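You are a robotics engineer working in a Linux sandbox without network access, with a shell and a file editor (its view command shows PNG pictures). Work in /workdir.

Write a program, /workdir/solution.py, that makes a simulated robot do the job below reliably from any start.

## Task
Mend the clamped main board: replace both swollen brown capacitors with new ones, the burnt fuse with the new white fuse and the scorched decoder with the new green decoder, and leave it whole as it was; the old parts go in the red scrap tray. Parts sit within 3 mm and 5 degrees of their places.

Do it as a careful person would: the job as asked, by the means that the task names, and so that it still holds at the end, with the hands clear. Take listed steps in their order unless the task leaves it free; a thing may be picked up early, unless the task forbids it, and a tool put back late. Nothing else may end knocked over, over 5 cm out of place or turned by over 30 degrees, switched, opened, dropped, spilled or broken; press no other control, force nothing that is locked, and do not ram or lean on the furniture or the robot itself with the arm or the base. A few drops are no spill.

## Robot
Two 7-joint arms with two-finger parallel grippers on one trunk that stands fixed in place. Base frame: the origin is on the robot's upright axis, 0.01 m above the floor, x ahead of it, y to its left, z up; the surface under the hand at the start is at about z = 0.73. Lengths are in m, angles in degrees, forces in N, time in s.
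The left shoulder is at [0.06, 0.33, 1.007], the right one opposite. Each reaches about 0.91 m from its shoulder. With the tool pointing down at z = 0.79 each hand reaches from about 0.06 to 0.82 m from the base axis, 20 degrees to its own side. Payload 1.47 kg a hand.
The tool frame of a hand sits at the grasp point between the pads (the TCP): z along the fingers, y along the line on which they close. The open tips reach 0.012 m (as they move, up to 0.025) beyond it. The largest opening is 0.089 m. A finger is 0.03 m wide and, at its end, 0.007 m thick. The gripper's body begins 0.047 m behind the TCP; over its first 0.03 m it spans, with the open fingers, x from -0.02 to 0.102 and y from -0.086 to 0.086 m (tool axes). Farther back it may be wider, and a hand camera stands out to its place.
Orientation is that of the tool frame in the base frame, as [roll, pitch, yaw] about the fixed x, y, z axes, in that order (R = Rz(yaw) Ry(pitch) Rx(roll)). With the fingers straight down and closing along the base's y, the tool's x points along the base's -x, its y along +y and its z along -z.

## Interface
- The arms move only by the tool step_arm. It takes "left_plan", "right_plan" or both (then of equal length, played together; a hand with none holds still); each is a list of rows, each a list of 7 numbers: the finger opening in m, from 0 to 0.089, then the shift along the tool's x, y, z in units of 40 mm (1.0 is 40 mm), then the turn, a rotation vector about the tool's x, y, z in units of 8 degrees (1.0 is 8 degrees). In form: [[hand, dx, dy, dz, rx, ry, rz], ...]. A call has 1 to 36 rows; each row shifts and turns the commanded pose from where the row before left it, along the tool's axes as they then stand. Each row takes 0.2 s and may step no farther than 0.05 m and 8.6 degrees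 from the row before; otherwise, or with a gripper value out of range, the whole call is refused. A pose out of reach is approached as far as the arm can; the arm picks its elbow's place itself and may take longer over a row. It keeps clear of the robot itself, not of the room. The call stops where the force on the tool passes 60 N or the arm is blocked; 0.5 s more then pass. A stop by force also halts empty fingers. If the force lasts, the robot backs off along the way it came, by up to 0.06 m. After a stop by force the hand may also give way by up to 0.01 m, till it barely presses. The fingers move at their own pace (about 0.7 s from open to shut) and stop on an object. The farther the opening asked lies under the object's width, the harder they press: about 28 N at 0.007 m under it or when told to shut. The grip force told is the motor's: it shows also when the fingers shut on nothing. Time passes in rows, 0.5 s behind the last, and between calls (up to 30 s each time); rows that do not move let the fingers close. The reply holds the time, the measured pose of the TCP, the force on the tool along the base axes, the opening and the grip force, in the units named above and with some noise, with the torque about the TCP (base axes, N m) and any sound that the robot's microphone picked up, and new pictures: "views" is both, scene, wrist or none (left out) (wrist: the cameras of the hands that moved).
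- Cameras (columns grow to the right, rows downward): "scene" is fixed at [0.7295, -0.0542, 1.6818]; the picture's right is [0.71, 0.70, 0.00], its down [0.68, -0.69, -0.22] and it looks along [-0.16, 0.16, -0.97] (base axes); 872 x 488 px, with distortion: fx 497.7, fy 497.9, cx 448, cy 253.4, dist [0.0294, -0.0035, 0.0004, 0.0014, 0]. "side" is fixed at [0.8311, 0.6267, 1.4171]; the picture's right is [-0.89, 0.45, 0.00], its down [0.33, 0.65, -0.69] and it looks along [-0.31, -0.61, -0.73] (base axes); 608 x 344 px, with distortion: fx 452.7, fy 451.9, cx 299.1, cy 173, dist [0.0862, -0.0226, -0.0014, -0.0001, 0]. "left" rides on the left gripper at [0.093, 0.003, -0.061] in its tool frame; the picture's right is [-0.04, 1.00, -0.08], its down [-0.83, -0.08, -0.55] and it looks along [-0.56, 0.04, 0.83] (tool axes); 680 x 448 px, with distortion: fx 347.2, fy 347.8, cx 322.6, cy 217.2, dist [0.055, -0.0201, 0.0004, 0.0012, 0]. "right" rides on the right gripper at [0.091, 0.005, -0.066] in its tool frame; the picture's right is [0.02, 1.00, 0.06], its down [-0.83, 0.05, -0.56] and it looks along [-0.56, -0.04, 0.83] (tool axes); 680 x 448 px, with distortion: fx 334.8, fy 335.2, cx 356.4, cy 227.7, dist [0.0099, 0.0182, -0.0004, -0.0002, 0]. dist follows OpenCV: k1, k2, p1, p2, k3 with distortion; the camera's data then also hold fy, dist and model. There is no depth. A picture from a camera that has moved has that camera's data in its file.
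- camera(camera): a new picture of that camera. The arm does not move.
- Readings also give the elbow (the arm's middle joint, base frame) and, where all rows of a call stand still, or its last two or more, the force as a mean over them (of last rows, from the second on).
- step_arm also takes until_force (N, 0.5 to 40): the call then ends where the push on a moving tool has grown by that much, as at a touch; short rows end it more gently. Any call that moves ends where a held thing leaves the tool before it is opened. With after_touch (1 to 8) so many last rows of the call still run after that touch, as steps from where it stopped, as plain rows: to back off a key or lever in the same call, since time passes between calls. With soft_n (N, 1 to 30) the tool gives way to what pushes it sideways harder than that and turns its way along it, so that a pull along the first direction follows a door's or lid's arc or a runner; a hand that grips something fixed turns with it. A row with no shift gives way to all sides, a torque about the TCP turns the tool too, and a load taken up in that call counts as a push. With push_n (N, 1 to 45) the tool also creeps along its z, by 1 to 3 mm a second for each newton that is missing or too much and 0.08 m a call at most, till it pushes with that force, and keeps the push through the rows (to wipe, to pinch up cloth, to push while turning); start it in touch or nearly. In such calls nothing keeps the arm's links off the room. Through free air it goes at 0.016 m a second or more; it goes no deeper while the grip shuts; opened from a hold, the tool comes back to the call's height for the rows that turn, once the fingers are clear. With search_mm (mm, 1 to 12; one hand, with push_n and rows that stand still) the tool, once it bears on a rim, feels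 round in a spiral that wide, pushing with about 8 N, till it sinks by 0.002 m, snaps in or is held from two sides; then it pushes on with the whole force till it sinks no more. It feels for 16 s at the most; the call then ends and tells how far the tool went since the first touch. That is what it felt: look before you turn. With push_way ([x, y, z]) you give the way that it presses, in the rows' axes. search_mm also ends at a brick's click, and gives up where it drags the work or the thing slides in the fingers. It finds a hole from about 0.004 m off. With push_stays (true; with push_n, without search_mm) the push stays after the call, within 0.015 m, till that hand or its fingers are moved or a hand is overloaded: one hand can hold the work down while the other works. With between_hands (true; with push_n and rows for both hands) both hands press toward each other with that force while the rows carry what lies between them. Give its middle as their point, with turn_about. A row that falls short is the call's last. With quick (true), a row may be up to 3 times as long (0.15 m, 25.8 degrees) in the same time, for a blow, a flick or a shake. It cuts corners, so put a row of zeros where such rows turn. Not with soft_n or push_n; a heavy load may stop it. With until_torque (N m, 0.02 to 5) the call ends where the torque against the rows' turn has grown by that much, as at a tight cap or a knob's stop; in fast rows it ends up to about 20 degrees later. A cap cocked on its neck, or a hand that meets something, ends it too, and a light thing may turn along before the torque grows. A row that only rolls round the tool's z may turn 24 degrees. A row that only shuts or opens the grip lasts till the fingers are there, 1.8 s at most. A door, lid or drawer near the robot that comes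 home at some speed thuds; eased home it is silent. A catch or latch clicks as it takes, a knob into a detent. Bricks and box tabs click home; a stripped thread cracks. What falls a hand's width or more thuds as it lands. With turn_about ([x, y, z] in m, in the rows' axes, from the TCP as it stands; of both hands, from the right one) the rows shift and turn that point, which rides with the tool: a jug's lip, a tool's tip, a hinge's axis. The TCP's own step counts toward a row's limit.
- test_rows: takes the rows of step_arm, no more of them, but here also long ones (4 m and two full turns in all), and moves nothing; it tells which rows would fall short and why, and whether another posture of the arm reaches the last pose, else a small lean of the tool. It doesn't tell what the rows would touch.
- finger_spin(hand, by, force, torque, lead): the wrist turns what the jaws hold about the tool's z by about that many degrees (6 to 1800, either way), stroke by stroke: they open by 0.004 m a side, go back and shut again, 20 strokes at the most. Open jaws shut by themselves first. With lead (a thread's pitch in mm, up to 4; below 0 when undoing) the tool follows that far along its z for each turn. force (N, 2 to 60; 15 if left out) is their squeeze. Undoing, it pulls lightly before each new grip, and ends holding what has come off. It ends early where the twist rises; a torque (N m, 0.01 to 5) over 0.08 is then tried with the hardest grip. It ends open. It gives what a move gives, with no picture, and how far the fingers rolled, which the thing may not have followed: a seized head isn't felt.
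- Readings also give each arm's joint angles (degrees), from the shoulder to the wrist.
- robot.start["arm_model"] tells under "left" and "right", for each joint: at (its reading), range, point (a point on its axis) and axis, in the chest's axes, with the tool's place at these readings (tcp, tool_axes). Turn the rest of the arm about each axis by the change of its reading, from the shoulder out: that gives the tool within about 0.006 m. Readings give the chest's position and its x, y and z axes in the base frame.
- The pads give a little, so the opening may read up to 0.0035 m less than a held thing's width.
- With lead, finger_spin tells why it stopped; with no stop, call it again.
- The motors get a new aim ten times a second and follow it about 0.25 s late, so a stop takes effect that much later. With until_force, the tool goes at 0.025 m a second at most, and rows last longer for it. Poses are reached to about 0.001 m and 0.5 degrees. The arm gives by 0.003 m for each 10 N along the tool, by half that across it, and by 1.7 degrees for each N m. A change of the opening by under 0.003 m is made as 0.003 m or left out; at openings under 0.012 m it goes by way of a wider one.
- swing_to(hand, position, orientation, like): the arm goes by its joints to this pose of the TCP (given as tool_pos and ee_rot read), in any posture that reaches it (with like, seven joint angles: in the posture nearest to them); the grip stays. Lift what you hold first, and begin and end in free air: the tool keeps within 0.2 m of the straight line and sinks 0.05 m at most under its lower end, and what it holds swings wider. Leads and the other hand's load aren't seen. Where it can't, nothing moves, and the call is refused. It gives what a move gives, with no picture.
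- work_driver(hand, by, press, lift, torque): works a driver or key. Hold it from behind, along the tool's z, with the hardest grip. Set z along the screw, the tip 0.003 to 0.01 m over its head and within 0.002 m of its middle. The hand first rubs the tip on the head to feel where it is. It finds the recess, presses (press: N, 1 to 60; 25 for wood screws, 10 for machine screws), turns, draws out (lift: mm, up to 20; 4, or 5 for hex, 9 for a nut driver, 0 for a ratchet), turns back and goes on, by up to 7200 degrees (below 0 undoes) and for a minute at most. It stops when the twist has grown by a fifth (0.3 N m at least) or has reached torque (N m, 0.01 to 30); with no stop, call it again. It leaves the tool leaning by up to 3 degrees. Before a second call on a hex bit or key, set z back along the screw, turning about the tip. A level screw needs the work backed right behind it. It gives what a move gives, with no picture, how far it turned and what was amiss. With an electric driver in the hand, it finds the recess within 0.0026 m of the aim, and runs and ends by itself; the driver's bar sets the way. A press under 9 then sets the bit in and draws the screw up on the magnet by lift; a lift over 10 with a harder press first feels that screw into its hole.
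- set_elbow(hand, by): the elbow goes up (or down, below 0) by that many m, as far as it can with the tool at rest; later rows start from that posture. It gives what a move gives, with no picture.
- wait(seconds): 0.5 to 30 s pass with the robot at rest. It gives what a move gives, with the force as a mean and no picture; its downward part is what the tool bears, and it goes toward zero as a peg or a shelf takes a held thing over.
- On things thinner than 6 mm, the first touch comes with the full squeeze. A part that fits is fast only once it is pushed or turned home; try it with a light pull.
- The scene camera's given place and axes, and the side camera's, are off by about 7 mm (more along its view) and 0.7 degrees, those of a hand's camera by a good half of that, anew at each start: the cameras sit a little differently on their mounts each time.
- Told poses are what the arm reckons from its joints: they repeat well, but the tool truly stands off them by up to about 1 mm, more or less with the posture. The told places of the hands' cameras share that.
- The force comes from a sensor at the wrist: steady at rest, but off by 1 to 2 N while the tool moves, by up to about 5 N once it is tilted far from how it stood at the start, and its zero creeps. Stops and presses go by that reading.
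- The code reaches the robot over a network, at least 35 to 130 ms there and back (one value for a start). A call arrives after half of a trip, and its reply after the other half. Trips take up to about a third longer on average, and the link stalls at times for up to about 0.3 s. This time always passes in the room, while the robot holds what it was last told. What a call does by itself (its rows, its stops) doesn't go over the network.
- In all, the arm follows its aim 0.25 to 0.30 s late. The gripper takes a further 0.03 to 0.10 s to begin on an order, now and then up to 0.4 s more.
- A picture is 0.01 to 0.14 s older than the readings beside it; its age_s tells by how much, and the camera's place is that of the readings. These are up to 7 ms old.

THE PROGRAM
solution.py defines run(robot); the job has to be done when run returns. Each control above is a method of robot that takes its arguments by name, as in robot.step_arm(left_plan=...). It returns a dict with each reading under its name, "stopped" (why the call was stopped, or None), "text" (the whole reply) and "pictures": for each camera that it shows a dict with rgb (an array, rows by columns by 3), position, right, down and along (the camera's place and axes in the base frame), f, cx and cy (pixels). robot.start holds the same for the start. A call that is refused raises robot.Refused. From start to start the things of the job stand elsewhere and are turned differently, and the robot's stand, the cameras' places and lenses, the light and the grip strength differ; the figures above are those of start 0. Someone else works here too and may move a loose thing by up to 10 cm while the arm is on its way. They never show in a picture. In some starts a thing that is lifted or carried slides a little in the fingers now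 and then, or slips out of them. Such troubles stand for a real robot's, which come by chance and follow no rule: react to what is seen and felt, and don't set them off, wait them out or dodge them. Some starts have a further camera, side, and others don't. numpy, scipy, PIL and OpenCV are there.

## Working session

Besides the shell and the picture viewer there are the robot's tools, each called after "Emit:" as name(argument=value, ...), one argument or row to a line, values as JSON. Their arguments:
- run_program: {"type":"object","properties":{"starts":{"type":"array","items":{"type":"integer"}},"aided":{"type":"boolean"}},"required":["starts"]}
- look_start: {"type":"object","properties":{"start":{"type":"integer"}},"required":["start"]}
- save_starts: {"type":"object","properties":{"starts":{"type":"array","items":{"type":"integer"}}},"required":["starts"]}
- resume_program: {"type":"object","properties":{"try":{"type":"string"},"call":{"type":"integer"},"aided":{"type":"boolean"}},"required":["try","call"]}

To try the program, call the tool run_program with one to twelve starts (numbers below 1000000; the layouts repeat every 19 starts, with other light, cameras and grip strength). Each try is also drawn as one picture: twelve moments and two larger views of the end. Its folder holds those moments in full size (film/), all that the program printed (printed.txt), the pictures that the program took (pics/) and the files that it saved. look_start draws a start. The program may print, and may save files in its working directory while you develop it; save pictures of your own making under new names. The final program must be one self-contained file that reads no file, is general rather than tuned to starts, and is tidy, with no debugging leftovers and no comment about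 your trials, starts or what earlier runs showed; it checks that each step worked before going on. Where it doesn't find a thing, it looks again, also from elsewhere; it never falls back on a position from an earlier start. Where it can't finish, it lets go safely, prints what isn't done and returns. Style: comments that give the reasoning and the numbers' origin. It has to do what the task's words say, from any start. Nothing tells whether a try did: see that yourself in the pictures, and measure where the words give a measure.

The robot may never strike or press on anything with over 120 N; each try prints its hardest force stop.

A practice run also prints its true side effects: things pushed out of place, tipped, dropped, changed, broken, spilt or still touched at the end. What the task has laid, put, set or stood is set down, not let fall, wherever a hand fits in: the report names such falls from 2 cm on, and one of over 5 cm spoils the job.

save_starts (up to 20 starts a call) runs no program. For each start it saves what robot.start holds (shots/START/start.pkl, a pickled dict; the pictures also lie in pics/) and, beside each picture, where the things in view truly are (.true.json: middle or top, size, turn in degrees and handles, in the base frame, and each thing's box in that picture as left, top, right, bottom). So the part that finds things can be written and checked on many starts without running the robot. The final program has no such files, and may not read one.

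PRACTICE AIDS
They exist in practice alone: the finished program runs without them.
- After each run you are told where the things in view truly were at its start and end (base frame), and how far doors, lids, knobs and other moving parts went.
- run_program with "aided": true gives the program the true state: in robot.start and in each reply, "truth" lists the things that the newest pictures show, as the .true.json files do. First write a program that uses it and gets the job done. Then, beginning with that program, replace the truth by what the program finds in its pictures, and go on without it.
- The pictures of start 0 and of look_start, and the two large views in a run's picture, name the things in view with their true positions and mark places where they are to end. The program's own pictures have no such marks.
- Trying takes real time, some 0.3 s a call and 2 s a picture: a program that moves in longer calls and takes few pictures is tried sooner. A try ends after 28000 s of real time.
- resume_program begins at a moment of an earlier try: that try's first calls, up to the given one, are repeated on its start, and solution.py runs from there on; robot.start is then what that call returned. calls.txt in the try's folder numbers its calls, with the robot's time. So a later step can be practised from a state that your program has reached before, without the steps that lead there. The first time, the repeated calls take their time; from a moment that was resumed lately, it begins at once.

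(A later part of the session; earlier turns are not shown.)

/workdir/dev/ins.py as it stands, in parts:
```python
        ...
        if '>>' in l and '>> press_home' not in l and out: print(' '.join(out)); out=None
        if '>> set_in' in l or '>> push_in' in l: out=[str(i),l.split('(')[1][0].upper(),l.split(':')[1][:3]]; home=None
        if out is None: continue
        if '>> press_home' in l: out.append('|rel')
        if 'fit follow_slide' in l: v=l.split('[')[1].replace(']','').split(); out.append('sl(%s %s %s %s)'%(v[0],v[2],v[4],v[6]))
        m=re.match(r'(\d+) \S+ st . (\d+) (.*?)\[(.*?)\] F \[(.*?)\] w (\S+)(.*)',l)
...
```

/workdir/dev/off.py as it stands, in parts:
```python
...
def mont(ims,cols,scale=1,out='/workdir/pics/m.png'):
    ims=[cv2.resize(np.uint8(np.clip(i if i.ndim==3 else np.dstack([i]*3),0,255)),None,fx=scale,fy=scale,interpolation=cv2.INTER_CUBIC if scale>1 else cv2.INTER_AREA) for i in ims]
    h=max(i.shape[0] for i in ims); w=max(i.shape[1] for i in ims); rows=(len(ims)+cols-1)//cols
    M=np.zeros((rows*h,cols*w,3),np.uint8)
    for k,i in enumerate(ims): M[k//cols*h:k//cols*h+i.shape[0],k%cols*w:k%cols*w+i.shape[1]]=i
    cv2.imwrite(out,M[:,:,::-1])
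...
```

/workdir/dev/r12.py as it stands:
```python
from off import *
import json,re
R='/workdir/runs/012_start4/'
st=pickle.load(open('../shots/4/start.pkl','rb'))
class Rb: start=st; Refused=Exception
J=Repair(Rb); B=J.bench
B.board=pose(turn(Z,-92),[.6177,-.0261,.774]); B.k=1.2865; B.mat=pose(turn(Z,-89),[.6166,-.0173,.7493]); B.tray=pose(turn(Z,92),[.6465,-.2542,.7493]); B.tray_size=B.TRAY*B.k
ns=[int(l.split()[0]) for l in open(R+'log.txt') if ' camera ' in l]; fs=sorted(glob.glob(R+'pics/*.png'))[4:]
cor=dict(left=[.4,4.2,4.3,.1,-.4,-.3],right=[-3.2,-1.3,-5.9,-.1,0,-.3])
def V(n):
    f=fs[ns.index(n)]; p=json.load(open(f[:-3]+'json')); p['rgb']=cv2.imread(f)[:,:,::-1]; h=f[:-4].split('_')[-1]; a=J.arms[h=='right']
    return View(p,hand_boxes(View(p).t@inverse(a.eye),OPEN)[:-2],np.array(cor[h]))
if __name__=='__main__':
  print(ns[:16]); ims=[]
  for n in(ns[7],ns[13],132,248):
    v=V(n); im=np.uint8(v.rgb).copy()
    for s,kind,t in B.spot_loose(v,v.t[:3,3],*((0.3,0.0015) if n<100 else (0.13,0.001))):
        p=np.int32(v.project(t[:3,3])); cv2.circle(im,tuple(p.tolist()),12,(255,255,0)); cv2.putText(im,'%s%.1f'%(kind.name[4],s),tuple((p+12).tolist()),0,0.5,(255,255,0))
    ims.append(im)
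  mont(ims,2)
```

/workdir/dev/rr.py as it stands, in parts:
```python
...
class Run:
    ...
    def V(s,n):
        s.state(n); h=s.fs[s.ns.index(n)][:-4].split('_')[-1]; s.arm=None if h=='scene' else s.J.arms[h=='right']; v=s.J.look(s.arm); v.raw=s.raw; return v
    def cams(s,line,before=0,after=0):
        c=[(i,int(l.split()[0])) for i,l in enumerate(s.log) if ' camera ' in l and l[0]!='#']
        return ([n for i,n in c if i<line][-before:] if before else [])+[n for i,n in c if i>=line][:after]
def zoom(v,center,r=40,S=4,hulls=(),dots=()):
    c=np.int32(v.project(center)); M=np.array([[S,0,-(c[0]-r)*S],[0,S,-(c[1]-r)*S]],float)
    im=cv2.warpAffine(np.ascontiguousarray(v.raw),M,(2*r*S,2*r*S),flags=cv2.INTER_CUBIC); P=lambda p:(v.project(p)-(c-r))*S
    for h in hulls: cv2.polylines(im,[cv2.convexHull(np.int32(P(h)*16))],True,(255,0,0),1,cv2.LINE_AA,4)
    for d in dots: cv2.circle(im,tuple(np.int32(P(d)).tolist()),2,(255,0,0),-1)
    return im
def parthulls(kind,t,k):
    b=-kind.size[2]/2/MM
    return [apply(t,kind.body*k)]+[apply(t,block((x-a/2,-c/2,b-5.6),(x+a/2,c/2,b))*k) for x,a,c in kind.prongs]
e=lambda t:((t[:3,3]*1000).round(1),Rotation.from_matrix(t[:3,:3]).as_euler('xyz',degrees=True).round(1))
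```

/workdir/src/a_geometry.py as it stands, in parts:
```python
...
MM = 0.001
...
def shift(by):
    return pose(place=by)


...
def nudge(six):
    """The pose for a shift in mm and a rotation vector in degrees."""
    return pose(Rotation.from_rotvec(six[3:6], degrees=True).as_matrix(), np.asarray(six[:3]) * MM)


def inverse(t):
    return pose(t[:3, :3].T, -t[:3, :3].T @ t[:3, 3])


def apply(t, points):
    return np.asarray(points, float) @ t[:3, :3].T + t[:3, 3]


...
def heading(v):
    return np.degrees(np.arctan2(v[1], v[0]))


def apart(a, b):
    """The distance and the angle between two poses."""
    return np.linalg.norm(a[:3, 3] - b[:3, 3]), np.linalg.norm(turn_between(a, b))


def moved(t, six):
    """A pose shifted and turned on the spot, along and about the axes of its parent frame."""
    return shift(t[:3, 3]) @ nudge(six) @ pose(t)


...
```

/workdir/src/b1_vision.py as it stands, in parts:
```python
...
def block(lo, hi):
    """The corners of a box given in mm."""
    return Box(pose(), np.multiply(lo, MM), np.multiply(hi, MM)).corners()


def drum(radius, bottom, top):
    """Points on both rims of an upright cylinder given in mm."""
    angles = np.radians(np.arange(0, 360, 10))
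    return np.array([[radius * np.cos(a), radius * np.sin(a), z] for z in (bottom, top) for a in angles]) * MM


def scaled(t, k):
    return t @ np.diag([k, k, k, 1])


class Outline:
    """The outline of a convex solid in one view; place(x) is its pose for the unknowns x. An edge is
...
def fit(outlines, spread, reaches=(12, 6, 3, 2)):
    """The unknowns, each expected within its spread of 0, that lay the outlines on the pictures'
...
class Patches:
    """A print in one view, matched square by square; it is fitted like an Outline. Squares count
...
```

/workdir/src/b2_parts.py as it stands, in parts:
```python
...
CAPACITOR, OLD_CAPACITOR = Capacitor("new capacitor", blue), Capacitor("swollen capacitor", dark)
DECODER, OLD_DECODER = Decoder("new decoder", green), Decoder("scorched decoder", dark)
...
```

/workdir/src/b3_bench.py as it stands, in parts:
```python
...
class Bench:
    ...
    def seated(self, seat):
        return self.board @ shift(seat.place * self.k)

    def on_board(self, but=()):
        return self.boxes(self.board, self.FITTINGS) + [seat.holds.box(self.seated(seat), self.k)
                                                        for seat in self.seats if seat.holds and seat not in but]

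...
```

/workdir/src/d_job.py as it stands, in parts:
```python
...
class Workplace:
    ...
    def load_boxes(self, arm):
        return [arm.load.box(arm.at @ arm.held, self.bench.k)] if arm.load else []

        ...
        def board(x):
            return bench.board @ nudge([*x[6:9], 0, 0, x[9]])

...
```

View /workdir/pics/m.png

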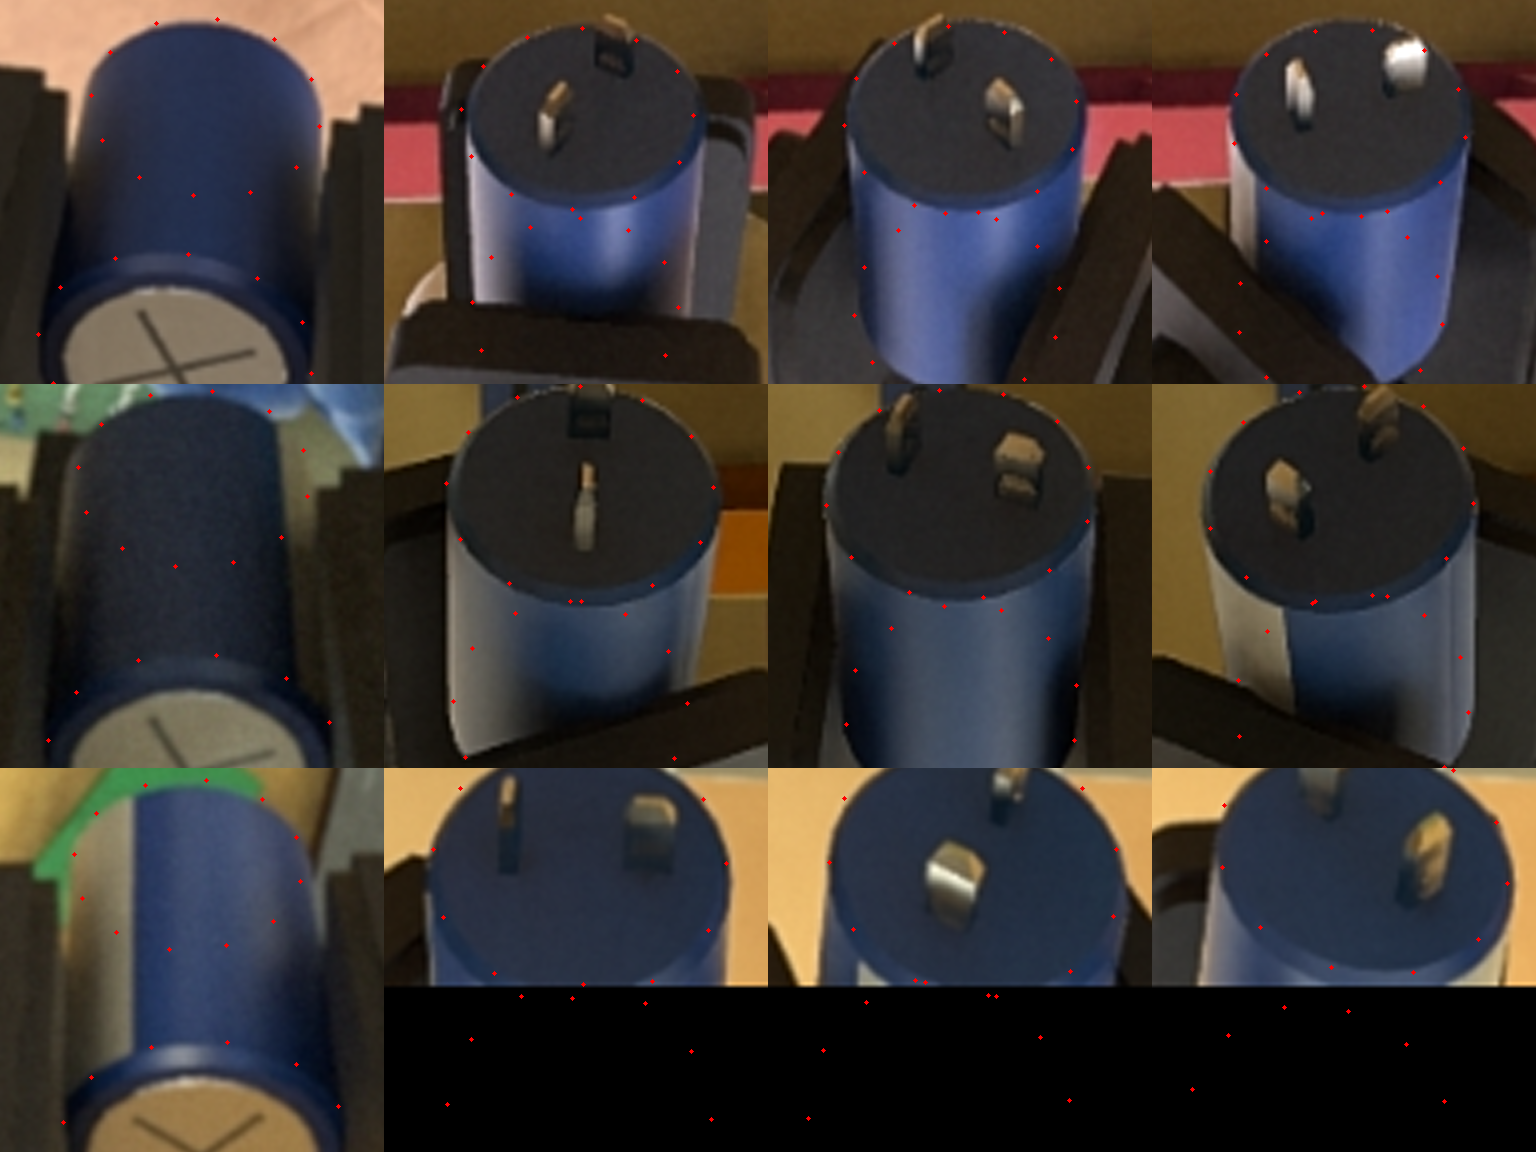

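```bash
cd /workdir/dev && cat > j2.py <<'E'
from rr import *
ims=[]
def bright(rgb): return np.log(rgb[...,0]+15)
for d in sorted(glob.glob('../runs/014*')):
    r=Run(d.split('/')[-1])
    for i,l in enumerate(r.log):
        if '>> inspect' in l:
            ns=r.cams(i,0,4); v=r.V(ns[0]); arm=r.arm; k=r.B.k
            if arm.load is not CAPACITOR: continue
            held=arm.held; S=[]
            for n in ns:
                v=r.V(n)
                if n==ns[0] or r.arm is not arm: S.append((v,arm.at))
            if len(S)<4: continue
            def place(j): return lambda x: shift(x[6:9]*MM*(j>0))@S[j][1]@moved(held,x)
            body=np.vstack([drum(7.35,-11,11),drum(8,-10.35,10.35)])
            O=[Outline(v,body*k,blue,lambda x,j=j:place(j)(x)@np.diag([1+x[9]/8,1+x[9]/8,1,1]),.8) for j,(v,_) in enumerate(S)]
            O+=[Outline(S[0][0],drum(6.3,0,0)[:36]*k,bright,lambda x:place(0)(x)@shift((11.5+x[10])*k*MM*Z)@np.diag([1+x[11]/6.3,1+x[11]/6.3,1,1]))]
            x,s=fit(O,(4,.3,4,1.5,8,.1,1,1,1,.3,1,.5),(16,10,6,3,2,2))
            print(d[-6:],i,arm.name[0],x[6:].round(2),'%.2f'%s,*e(moved(held,x)))
            t=place(0)(x); ims.append(zoom(S[0][0],apply(t,.003*Z),48,3,[],np.vstack([apply(t,body[72::3]*k),apply(t,drum(6.3+x[11],11.5+x[10],0)[:36:3]*k)])))
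mont(ims[:10],5)
E
python j2.py
```

```text
start1 242 l [-0.4  -0.4  -0.05  0.31  0.49  0.19] 0.90 [ 1.9 -0.4 24. ] [ 179.8   -2.8 -151.8]
start1 406 r [0.67 1.06 0.78 0.26 0.48 0.19] 0.92 [-0.4 -0.2 26.2] [ 179.2    0.1 -129.8]
start1 545 l [-0.36 -1.15  0.17  0.29  0.47  0.15] 0.83 [-1.1 -0.3 25.4] [-177.     1.1   58.2]
start1 617 l [-0.57 -0.86  0.03  0.25  0.51  0.16] 0.96 [ 1.2 -0.2 24.5] [178.6   2.  118.3]
start2 231 l [-0.34 -0.56 -0.4   0.23  0.43  0.26] 0.95 [ 0.5 -0.3 25.6] [-178.7    0.3   60.3]
start2 347 l [-0.32 -0.72  0.27  0.21  0.42  0.27] 0.95 [ 0.3 -0.  24.8] [-178.6    0.    59.9]
start3 255 l [ 0.07  0.06 -0.18  0.27  0.4   0.23] 0.95 [ 0.8 -0.2 25.2] [-178.9    1.9   60.1]
start3 391 r [0.08 0.18 0.74 0.27 0.59 0.19] 0.91 [ 1.1  0.2 27.2] [178.2   2.7 121.9]
start5 211 r [-0.25  0.77 -0.54  0.32  0.66  0.17] 0.97 [ 0.6  0.3 25.2] [179.5   0.1 122.2]
start5 361 l [ 0.83 -0.75  0.78  0.39 -0.46  0.29] 0.93 [-1.2  0.1 24.6] [-179.4    0.1   60. ]
start5 466 r [-0.86  1.16 -1.09  0.34  0.63  0.16] 0.91 [ 0.8 -0.3 23.8] [179.4  -2.1 -75.9]
start6 275 r [ 0.03  0.76 -0.15  0.21  0.32  0.24] 0.91 [-0.3  0.1 25.7] [-175.4   -1.9  128.1]
start6 401 r [0.33 0.14 0.39 0.31 0.68 0.22] 0.93 [ 0.8  0.3 26.5] [178.8   2.  120. ]
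start6 529 r [0.58 0.65 0.25 0.26 0.56 0.25] 0.94 [-0.1  0.3 25.9] [179.9  -0.4 128.2]
start8 204 r [-0.17  0.1  -0.4   0.36 -0.11  0.25] 0.93 [-1.  -0.1 26.7] [170.7   7.3 119.4]
start8 337 l [ 0.32 -0.99  0.23  0.28  0.49  0.12] 0.89 [-0.2 -0.2 25.6] [179.7  -0.2  57.7]
```

View /workdir/pics/m.png

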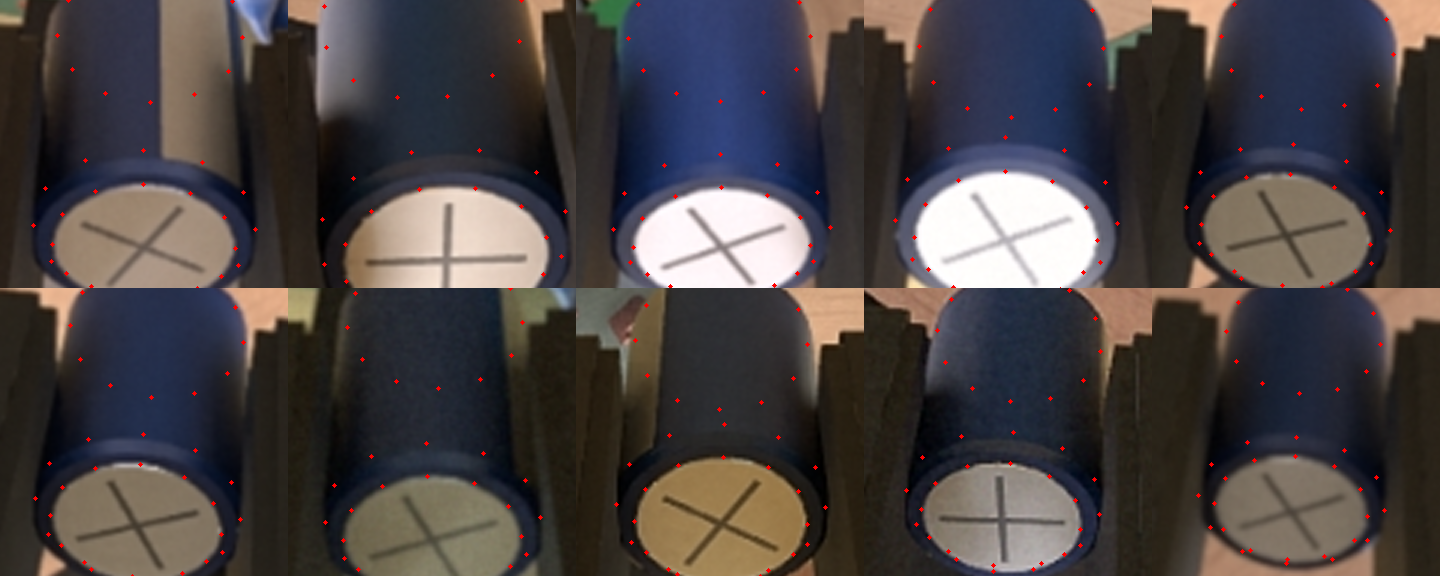

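```bash
cd /workdir/dev && cat > j3.py <<'E'
from rr import *
ims=[]
for d in sorted(glob.glob('../runs/014*')):
    r=Run(d.split('/')[-1])
    for i,l in enumerate(r.log):
        if '>> inspect' in l:
            ns=r.cams(i,0,4); v=r.V(ns[0]); arm=r.arm; k=r.B.k
            if arm.load is not DECODER: continue
            held=arm.held; S=[]
            for n in ns:
                v=r.V(n)
                if (n==ns[0] or r.arm is not arm) and arm.load: S.append((v,arm.at))
            if len(S)<4: continue
            def place(j): return lambda x: shift(x[6:9]*MM*(j>0))@S[j][1]@moved(held,x)@np.diag([1+x[9]/15,1+x[10]/3,1+x[11]/8.4,1])
            body=DECODER.body
            O=[Outline(v,body*k,green,place(j),.8) for j,(v,_) in enumerate(S)]
            x,s=fit(O,(4,.3,4,1.5,8,1.5,1,1,1,.5,.3,.5),(16,10,6,3,2,2))
            print(d[-6:],i,arm.name[0],x[6:].round(2),'%.2f'%s,*e(moved(held,x)))
            for j in range(4):
                t=place(j)(x); ims.append(zoom(S[j][0],apply(t,.0*Z),64,3,parthulls(DECODER,t,k)[1:],apply(t,body*k)))
mont(ims[:12],4)
E
python j3.py
```

```text
start2 751 r [-1.04 -0.15  0.98 -0.05  0.08  0.01] 0.66 [-1.5 -0.2 25.1] [ 179.3    0.  -179.6]
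start5 837 l [ 0.73 -0.18  0.96  0.05 -0.03 -0.02] 0.97 [-1.1  0.2 23.5] [-179.3   -9.2  179.9]
start8 761 r [-0.11  0.22 -0.14 -0.08 -0.12  0.1 ] 0.68 [-0.3 -0.2 22.2] [-179.2   -0.2 -179.9]
```

View /workdir/pics/m.png

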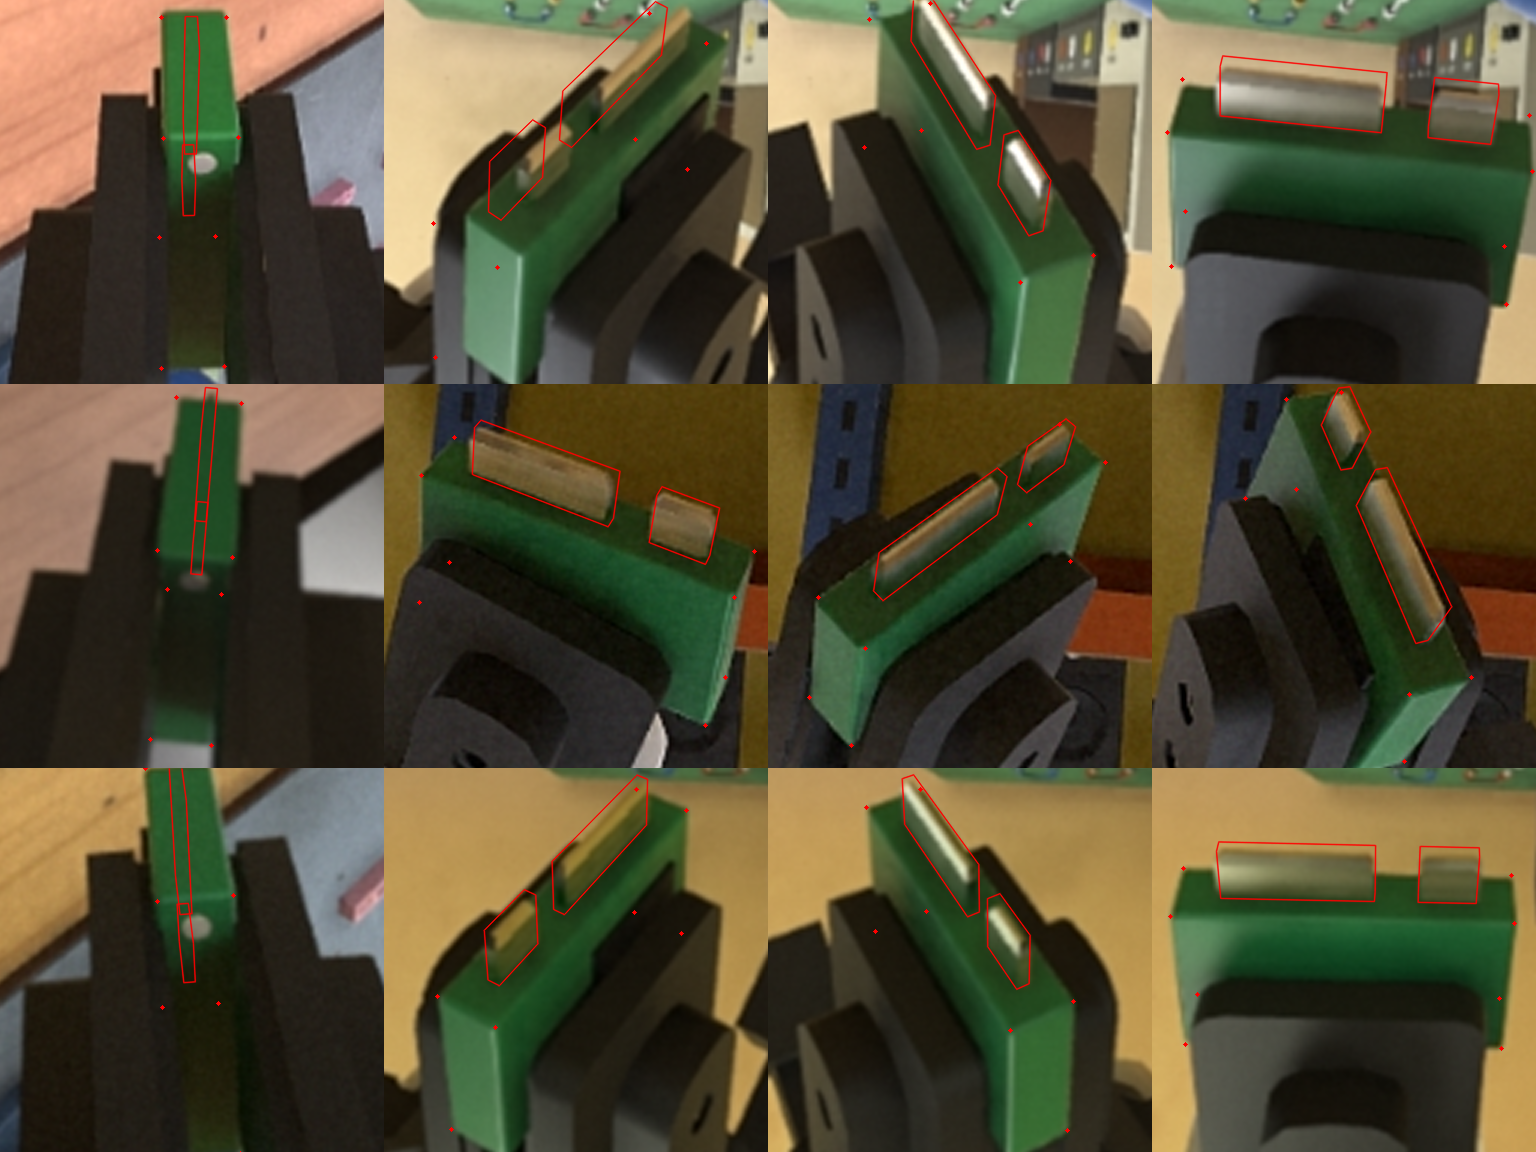

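```bash
cd /workdir && ./sec 014_start8 press_home 1; for s in 1 2 3 5 6 8; do echo "start $s pulls:" $(grep -B2 " pop" runs/014_start$s/log.txt | grep " R " | grep -v pop | sed -E 's/.*F \[[^ ]+ [^ ]+ ([^]]+)\].*/\1/' ); done; grep -h -i "blocked" runs/014*/log.txt | cut -c1-330 | head -8
```

```text
238:# >> press_home (right seat:capacitor)
177 R 1 [655.6 51.6 814.2] F [-0.1 0.2 0.2] 
178 R 3 [656.3 53.3 841.4] F [0.2 -0.2 -0.3] 
179 R 1 [656.2 53.2 841.3] F [-0.1 0 -0.1] 
180 R 13 [667.9 63.8 836.9] F [0 0 -0.4] 
181 R 12 [666.6 61.2 837.7] F [0 -0.1 -0.5] 
182 R 12 [666.6 60.8 838] F [0.4 -0.2 -0.1] 
245:# settle [0.1 0.3 0.4] [-0.1 0.2 -0.1]
183 R 7 until_=3 [666.4 60.7 833.6] F [0.3 0.2 -0.1] TOUCH 
184 R 1 [664.2 60.2 833.2] F [-0.8 0.4 4.5] 
185 R 1 [661.6 58.8 832.7] F [-1.3 -0.7 10.3] 
186 R 1 [658.8 57 830.9] F [-2.5 -2.3 17.9] 
187 R 1 [657.5 55.5 830.1] F [3.1 1 22.4] 
188 R 1 [657.2 55.4 830.1] F [3.5 1.4 29] 
189 R 1 [658.1 55.4 831] F [0 0 1.9] the arm was blocked 
253:# FAILED in press_home the right arm did not get there ( the arm was blocked; the commanded pose is now the measured one)
start 1 pulls: -16.1 -16.1
start 2 pulls: -1.8 -4.9 -2.2 -3.5 -15.9 1.0 -0.3 1.1 1.2
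start 3 pulls: -15.5 -15.2 -13.4 0.0 -16.4 -0.1 -3.1
start 5 pulls: -19.3 -18.5 -1.5 1.7 -3.5 -7.7 -7.6
start 6 pulls: -18.8 -17.7 -17.4 -4.5 -9.0 -19.7
start 8 pulls: -5.0 -8.0 -3.4 -6.1 -1.6 -4.9 -8.6 -12.7 -16.5
391 624.2 sw L 0  [435.2 67.1 935.3] F [-1.4 0.1 -1.7] w 21.6 [113 -92 -78 137 -70 60 -171] stopped (left hand): the arm was blocked (upper arm on something outside) 
# FAILED in set_in the left arm was stopped (stopped (left hand): the arm was blocked (upper arm on something outside); the commanded pose is now the measured one)
388 655.9 st R 1  [559.1 -19.6 817.8] F [-1.5 -1.0 4.0] w 0.0 stopped in row 1 (right hand): the arm was blocked 
# FAILED in press_home the right arm did not get there (stopped in row 1 (right hand): the arm was blocked; the commanded pose is now the measured one)
189 299.9 st R 1  [658.1 55.4 831.0] F [0.0 0.0 1.9] w 0.0 stopped in row 1 (right hand): the arm was blocked 
# FAILED in press_home the right arm did not get there (stopped in row 1 (right hand): the arm was blocked; the commanded pose is now the measured one)
```

```bash
cd /workdir/dev && cat > j4.py <<'E'
from rr import *
def rect(x0,x1,y): return block((x0,-y,5.49),(x1,y,5.5))
for d in sorted(glob.glob('../runs/014*')):
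    r=Run(d.split('/')[-1]); o=[]
    for i,l in enumerate(r.log):
        if '>> set_in' in l and ('cap' in l or 'dec' in l):
            if not any('follow_slide' in x for x in r.log[i:i+12]): continue
            n=r.cams(i,0,2)[-1]; v=r.V(n); arm=r.arm; t=arm.at@arm.held; B=r.B; k=B.k
            s=min((s for s in B.seats if s.new is arm.load),key=lambda s:apart(B.seated(s),t)[0])
            behind=B.on_board()+r.J.load_boxes(arm)
            x,sup=fit([Patches(v,B.board_print,lambda x:scaled(B.board@nudge(x),k),s.place,behind)],(3,3,3,.5,.5,2),(8,3,2)); b=B.board@nudge(x)
            R=[rect(-6.7,-1,3.7),rect(.2,7.4,2.8)] if 'cap' in l else [rect(-13.5,14.2,2.9)]
            y,s2=fit([Outline(v,q,white,lambda y:scaled(b,k)@shift(s.place*[1,1,0])@nudge([y[0],y[1],0,0,0,y[2]]),0,r.J.load_boxes(arm)) for q in R],(1,1,2),(4,3,2))
            print(d[-6:],B.seats.index(s),arm.name[0],'cam az %4d'%heading(apply(inverse(B.seated(s)),v.t[:3,3])),x.round(1),'%.2f'%sup,'socket',y.round(2),'%.2f'%s2)
E
python j4.py
```

```text
start1 0 l cam az -152 [ 0.2 -0.1  0.6 -0.   0.1 -0. ] 1.00 socket [-0.7  -0.    0.04] 1.00
start1 0 r cam az  -95 [-0.4  1.1 -0.2  0.   0.  -0. ] 1.00 socket [-0.57 -0.09 -0.09] 1.00
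start1 1 l cam az   60 [-0.   0.1  0.6 -0.  -0.1  0. ] 0.89 socket [-0.39  0.17  0.02] 1.00
start2 0 l cam az   60 [-0.1 -0.   0.4 -0.1 -0.1  0. ] 0.64 socket [-0.38  0.37  0.02] 1.00
start2 1 l cam az   64 [ 0.1  0.2  0.4 -0.1 -0.1 -0. ] 0.58 socket [-0.5   0.11 -0.09] 1.00
start2 3 r cam az -177 [-0.1  0.6 -0.2  0.   0.1  0. ] 0.89 socket [-0.31  0.01 -0.15] 1.00
start3 0 l cam az -110 [-0.  -0.   0.6  0.1 -0.  -0. ] 1.00 socket [-0.59 -0.1  -0.17] 1.00
start3 1 r cam az  147 [-0.1 -0.1  0.6 -0.1 -0.  -0. ] 1.00 socket [-0.61  0.16 -0.1 ] 1.00
start5 0 r cam az  -99 [-0.1  0.1  0.7  0.1  0.   0. ] 1.00 socket [-0.59 -0.19 -0.13] 1.00
start5 0 r cam az -100 [-0.1  0.   0.7  0.1  0.1 -0. ] 1.00 socket [-0.59 -0.17 -0.14] 1.00
start5 1 l cam az   58 [-0.  -0.  -0.5 -0.1 -0.  -0. ] 0.89 socket [-0.38  0.21  0.1 ] 1.00
start5 1 l cam az   55 [ 0.1  0.2 -0.4 -0.1 -0.1 -0. ] 0.93 socket [-0.36  0.18  0.02] 1.00
start5 1 r cam az  -77 [-0.2 -0.1  0.7  0.   0.  -0. ] 0.95 socket [-0.43 -0.3   0.12] 1.00
start5 1 r cam az  -77 [ 0.1 -0.1  0.6  0.1  0.1 -0. ] 0.95 socket [-0.42 -0.3   0.01] 1.00
start5 3 l cam az  179 [ 0.1 -0.  -0.7 -0.1 -0.  -0. ] 0.86 socket [-0.47  0.07 -0.01] 1.00
start6 0 r cam az  131 [-0.3  0.3  1.3  0.   0.2  0. ] 1.00 socket [-0.49  0.54 -0.56] 0.76
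start6 1 r cam az  108 [-0.1  0.2  0.7 -0.1  0.1 -0. ] 0.85 socket [-0.35  0.36 -0.41] 0.80
start6 1 r cam az  108 [-0.1  0.   0.6 -0.1  0.1  0. ] 0.80 socket [-0.31  0.39 -0.31] 0.81
start6 1 r cam az  126 [ 0.1  0.1  0.5 -0.1  0.2  0. ] 0.97 socket [-0.55  0.32 -0.24] 0.97
start6 1 r cam az  125 [-0.1  0.2  0.4 -0.1  0.2  0. ] 0.95 socket [-0.57  0.33 -0.31] 0.99
start8 0 r cam az  120 [-0.   0.1  0.4 -0.   0.1  0. ] 0.88 socket [-0.62  0.47 -0.5 ] 1.00
start8 1 l cam az   34 [ 0.  -0.   0.2  0.1  0.1  0. ] 1.00 socket [-0.19  0.18 -0.13] 1.00
start8 3 r cam az -177 [-0.   0.   0.5 -0.   0.   0. ] 0.89 socket [-0.47  0.04 -0.13] 1.00
```

```bash
cd /workdir && ./lg 014_start5 850 886 a | cut -c1-130; grep -n "FAILED" runs/014_start5/log.txt | cut -c1-120
```

```text
850:602 1000.2 sw R 0 [350 -380.3 969.9] F [-0.8 -0.2 0.1] w 88.3 [-9 -35 0 148 0 67 -9] 
851:# >> set_in (left seat:decoder)
852:603 1007.1 sw L 0 [618.5 -143.5 879.8] F [-0.6 -0.4 -0.4] w 7.7 [38 60 -1 41 9 73 130] 
853:604 1008.2 st L 2 [618.8 -143.5 860.7] F [-0.3 -0.2 -0.6] w 7.7 
854:605 camera left
855:# fit register [0.5 0 -0.7 -0.1 0 -0.2] 0.87
856:# register T([597.6 -103.9 774.6] [0 0 -86]) 1.2572
857:606 camera left
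858:# fit follow_slide [0 -0.2 1.4 -0.2 -4.6 -0.4] 1.00
859:607 1012.2 st L 14 [618.3 -145.5 828.9] F [-0.5 -0.4 -0.2] w 7.7 
860:# settle [0 -0.4 0.5] [0 -0.2 -0.1]
861:608 1014.2 st L 8 until_=3 [618.8 -146 818.7] F [1.1 -3.2 -1.5] w 7.7 TOUCH 
862:609 1015 st L 1 [618.8 -146 818.3] F [1.5 -2.4 0.6] w 7.7 
863:610 1015.8 st L 1 [618.5 -145.9 816.6] F [1.7 -3 2.7] w 7.7 
864:611 1016.5 st L 1 [618.3 -145.9 816.1] F [1.2 -1.3 5.1] w 7.7 
865:612 1017.3 st L 1 [618.2 -145.6 816] F [1.7 -2.6 8.9] w 7.7 
866:613 1018.1 st L 1 [618.6 -146.1 816.2] F [-1.7 1.3 4.6] w 7.7 
867:# set_in -> True 0.5s
868:# >> press_home (left seat:decoder)
869:614 1019.5 st L 1 [618.7 -146 816.3] F [-0.6 -0.4 -0.2] w 21.8 
870:615 1020.5 st L 3 [618.1 -146.9 822.6] F [-0.7 -0.5 -0.2] w 21.8 
871:# FAILED in press_home the left arm did not get there (out of reach)
872:# >> let_go ()
873:616 1021.6 st L 6 [617.4 -145.3 842] F [-0.4 -0.5 -0.3] w 21.8 
874:# >> fit_(seat:decoder)
875:# >> fit_(seat:cover)
876:617 1023.5 st L 3 [615.8 -144 859.4] F [-0.6 -0.4 0.2] w 21.8 
877:# FAILED in find_cover the left arm did not get there (out of reach)
878:# >> let_go ()
879:618 1025.4 st L 6 [613.5 -142 879.9] F [-0.7 -0.4 -0.2] w 21.8 
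880:# >> fit_(seat:cover)
881:619 1029.3 sw L 0 [349.5 380.4 970.2] F [-0.4 -0.4 0] w 21.8 [-9 -35 0 148 0 67 -9] 
882:620 1030.8 sw R 0 [423.2 -173.3 911.9] F [-1.2 -0.1 -0.6] w 88.3 [22 -19 0 150 0 35 -1] 
883:621 camera right
884:# fit find_cover [0 0.2 0 0 0 -0.1] 1.00
885:# find_cover -> T([436 -157.8 759.4] [0 0 -86]) 0.4s
886:# choose_grip -> (right Grip(T([436 -157.8 779.2] [-180 0 4]) 57.2 c0.0) 0.014) 0.0s
412:# FAILED in fit_new the new capacitor did not go in
518:# FAILED in fit_new the new capacitor did not go in
580:# FAILED in inspect the left arm did not get there (out of reach)
871:# FAILED in press_home the left arm did not get there (out of reach)
877:# FAILED in find_cover the left arm did not get there (out of reach)
```

```bash
cd /workdir && cat dev/p1.py dev/st.py | cut -c1-260; ./lg 014_start5 575 600 a | cut -c1-150 | head -12; grep -n -B3 "FAILED" runs/014_start8/log.txt | grep -A0 -E "room|camera" | head
```

```text
from r12 import *
L,Rr=J.arms
e=lambda t:((t[:3,3]*1000).round(),Rotation.from_matrix(t[:3,:3]).as_euler('xyz',degrees=True).round())
v=[V(248),V(250)]; J.note_loose(v[0],np.array([.417,-.045,.75]),.13,.001); g=J.take_note(CAPACITOR,np.array([.417,-.045,.75]),.1)
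t,s=measure_loose(CAPACITOR,v,g,B.k,[]); print(*e(t),s); t0=time.time(); c=J.choose_grip(itertools.product(J.arms,CAPACITOR.any_grips(t,B.k))); print(c[0].name,*e(c[1].t),time.time()-t0)
for n in(ns[7],ns[13],132,248):
    v=V(n); print([(k.name[4],'%.1f'%s) for s,k,t in B.spot_loose(v,v.t[:3,3],*((0.3,0.0015) if n<100 else (0.13,0.001)))])
B.loose=[]
for s in range(19):
    tr=json.load(open(f'../shots/{s}/pics/000_scene.true.json'))['things']; b=[t for t in tr if t['name']=='clamped main board'][0]; B.k=b['size'][0]/.1605
    B.board=pose(turn(Z,b['yaw']),[*b['centre'][:2],b['foot_top_z'][0]+.0192*B.k]); B.mat=None; o=[]; t0=time.time()
    for x in B.seats: x.holds=x.old
    for seat in(*B.capacitors,B.fuse,B.cover,B.decoder):
        try: g,p=J.plan_pull(Rr,seat); o.append('%d/%d@%d,%d'%(-e(g.t)[1][1],e(g.t)[1][2],*(apply(p,[0,-.007,tip(0)])[:2]/B.k*1000).round()))
        except Failed: o.append('FAIL')
        o.append(''.join(a.name[0] for a in J.arms if next(J.seat_grips(a,seat),None))+' |')
        seat.holds=None if seat is B.cover else seat.holds
    print(s,*o,round(time.time()-t0))
import pickle,numpy as np
from scipy.optimize import nnls
exec(open('/workdir/src/a_geometry.py').read()+open('/workdir/src/c_arm.py').read())
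np.set_printoptions(precision=2,suppress=True,linewidth=190)
D=pickle.load(open('/workdir/runs/007_start4/stiff.pkl','rb'))
class R: start=pickle.load(open('/workdir/shots/4/start.pkl','rb'))
A={n:Arm(R,n) for n in('left','right')}
rows=[];b=[]
for n,aim,at,q,F,M in D:
    t,p,ax=A[n].forward(q); J=np.vstack([np.cross(ax,t[:3,3]-p).T,ax.T])
    tau=J.T@np.r_[F,M]
    W=np.array([1000]*3+[57.3*3]*3)
    rows.append(J*tau*W[:,None]); b.append(np.r_[at[:3,3]-aim[:3,3],np.radians(aim[:3,:3]@turn_between(aim,at))]*W)
c,_=nnls(np.vstack(rows),np.concatenate(b)); print(c*1000)
for r,y,d in list(zip(rows,b,D))[::3]: print(y,r@c,d[3])
print()
for n,aim,at,q,F,M in D:
    if F[2]<5: continue
    t,p,ax=A[n].forward(q); J=np.vstack([np.cross(ax,t[:3,3]-p).T,ax.T])
    tau=J.T@np.r_[F,M]
    dq=np.degrees(np.linalg.pinv(J)@np.r_[at[:3,3]-aim[:3,3],np.radians(aim[:3,:3]@turn_between(aim,at))])
    print(dq[[1,3,5,4]],tau[[1,3,5,4]])
575:403 691.2 st R 1 [430.1 -0.5 865.3] F [-0.3 0 -1.8] w 89 
576:# hand_over -> left 1.1s
577:# >> inspect (left)
578:404 camera left
579:405 693.9 st L 13 [429.9 42 882.1] F [-0.3 -0.5 -0.4] w 20.8 
580:# FAILED in inspect the left arm did not get there (out of reach)
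581:# >> let_go ()
582:406 696.4 st L 6 [429.9 49.2 907.6] F [-0.1 -0.5 -0.5] w 20.8 
583:407 698.1 st R 6 [429.9 -14.5 918.4] F [-0.5 -0.2 -1.7] w 89 
584:# >> set_aside (left 0.05)
585:408 700.6 sw R 0 [349.9 -380.4 970.6] F [-1.1 0.2 -0.2] w 89 [-9 -35 0 147 0 67 -9] 
586:409 705.9 sw L 0 [365.5 86.5 985] F [-0.3 -0.5 -0.6] w 20.8 [38 -33 0 152 -1 36 3] 
516-348 camera left
517:# FAILED in put_down there is no room to put the new fuse down
--
561-379 camera left
562:# FAILED in put_down there is no room to put the new fuse down
--
607-411 camera left
608:# FAILED in put_down there is no room to put the new fuse down
```

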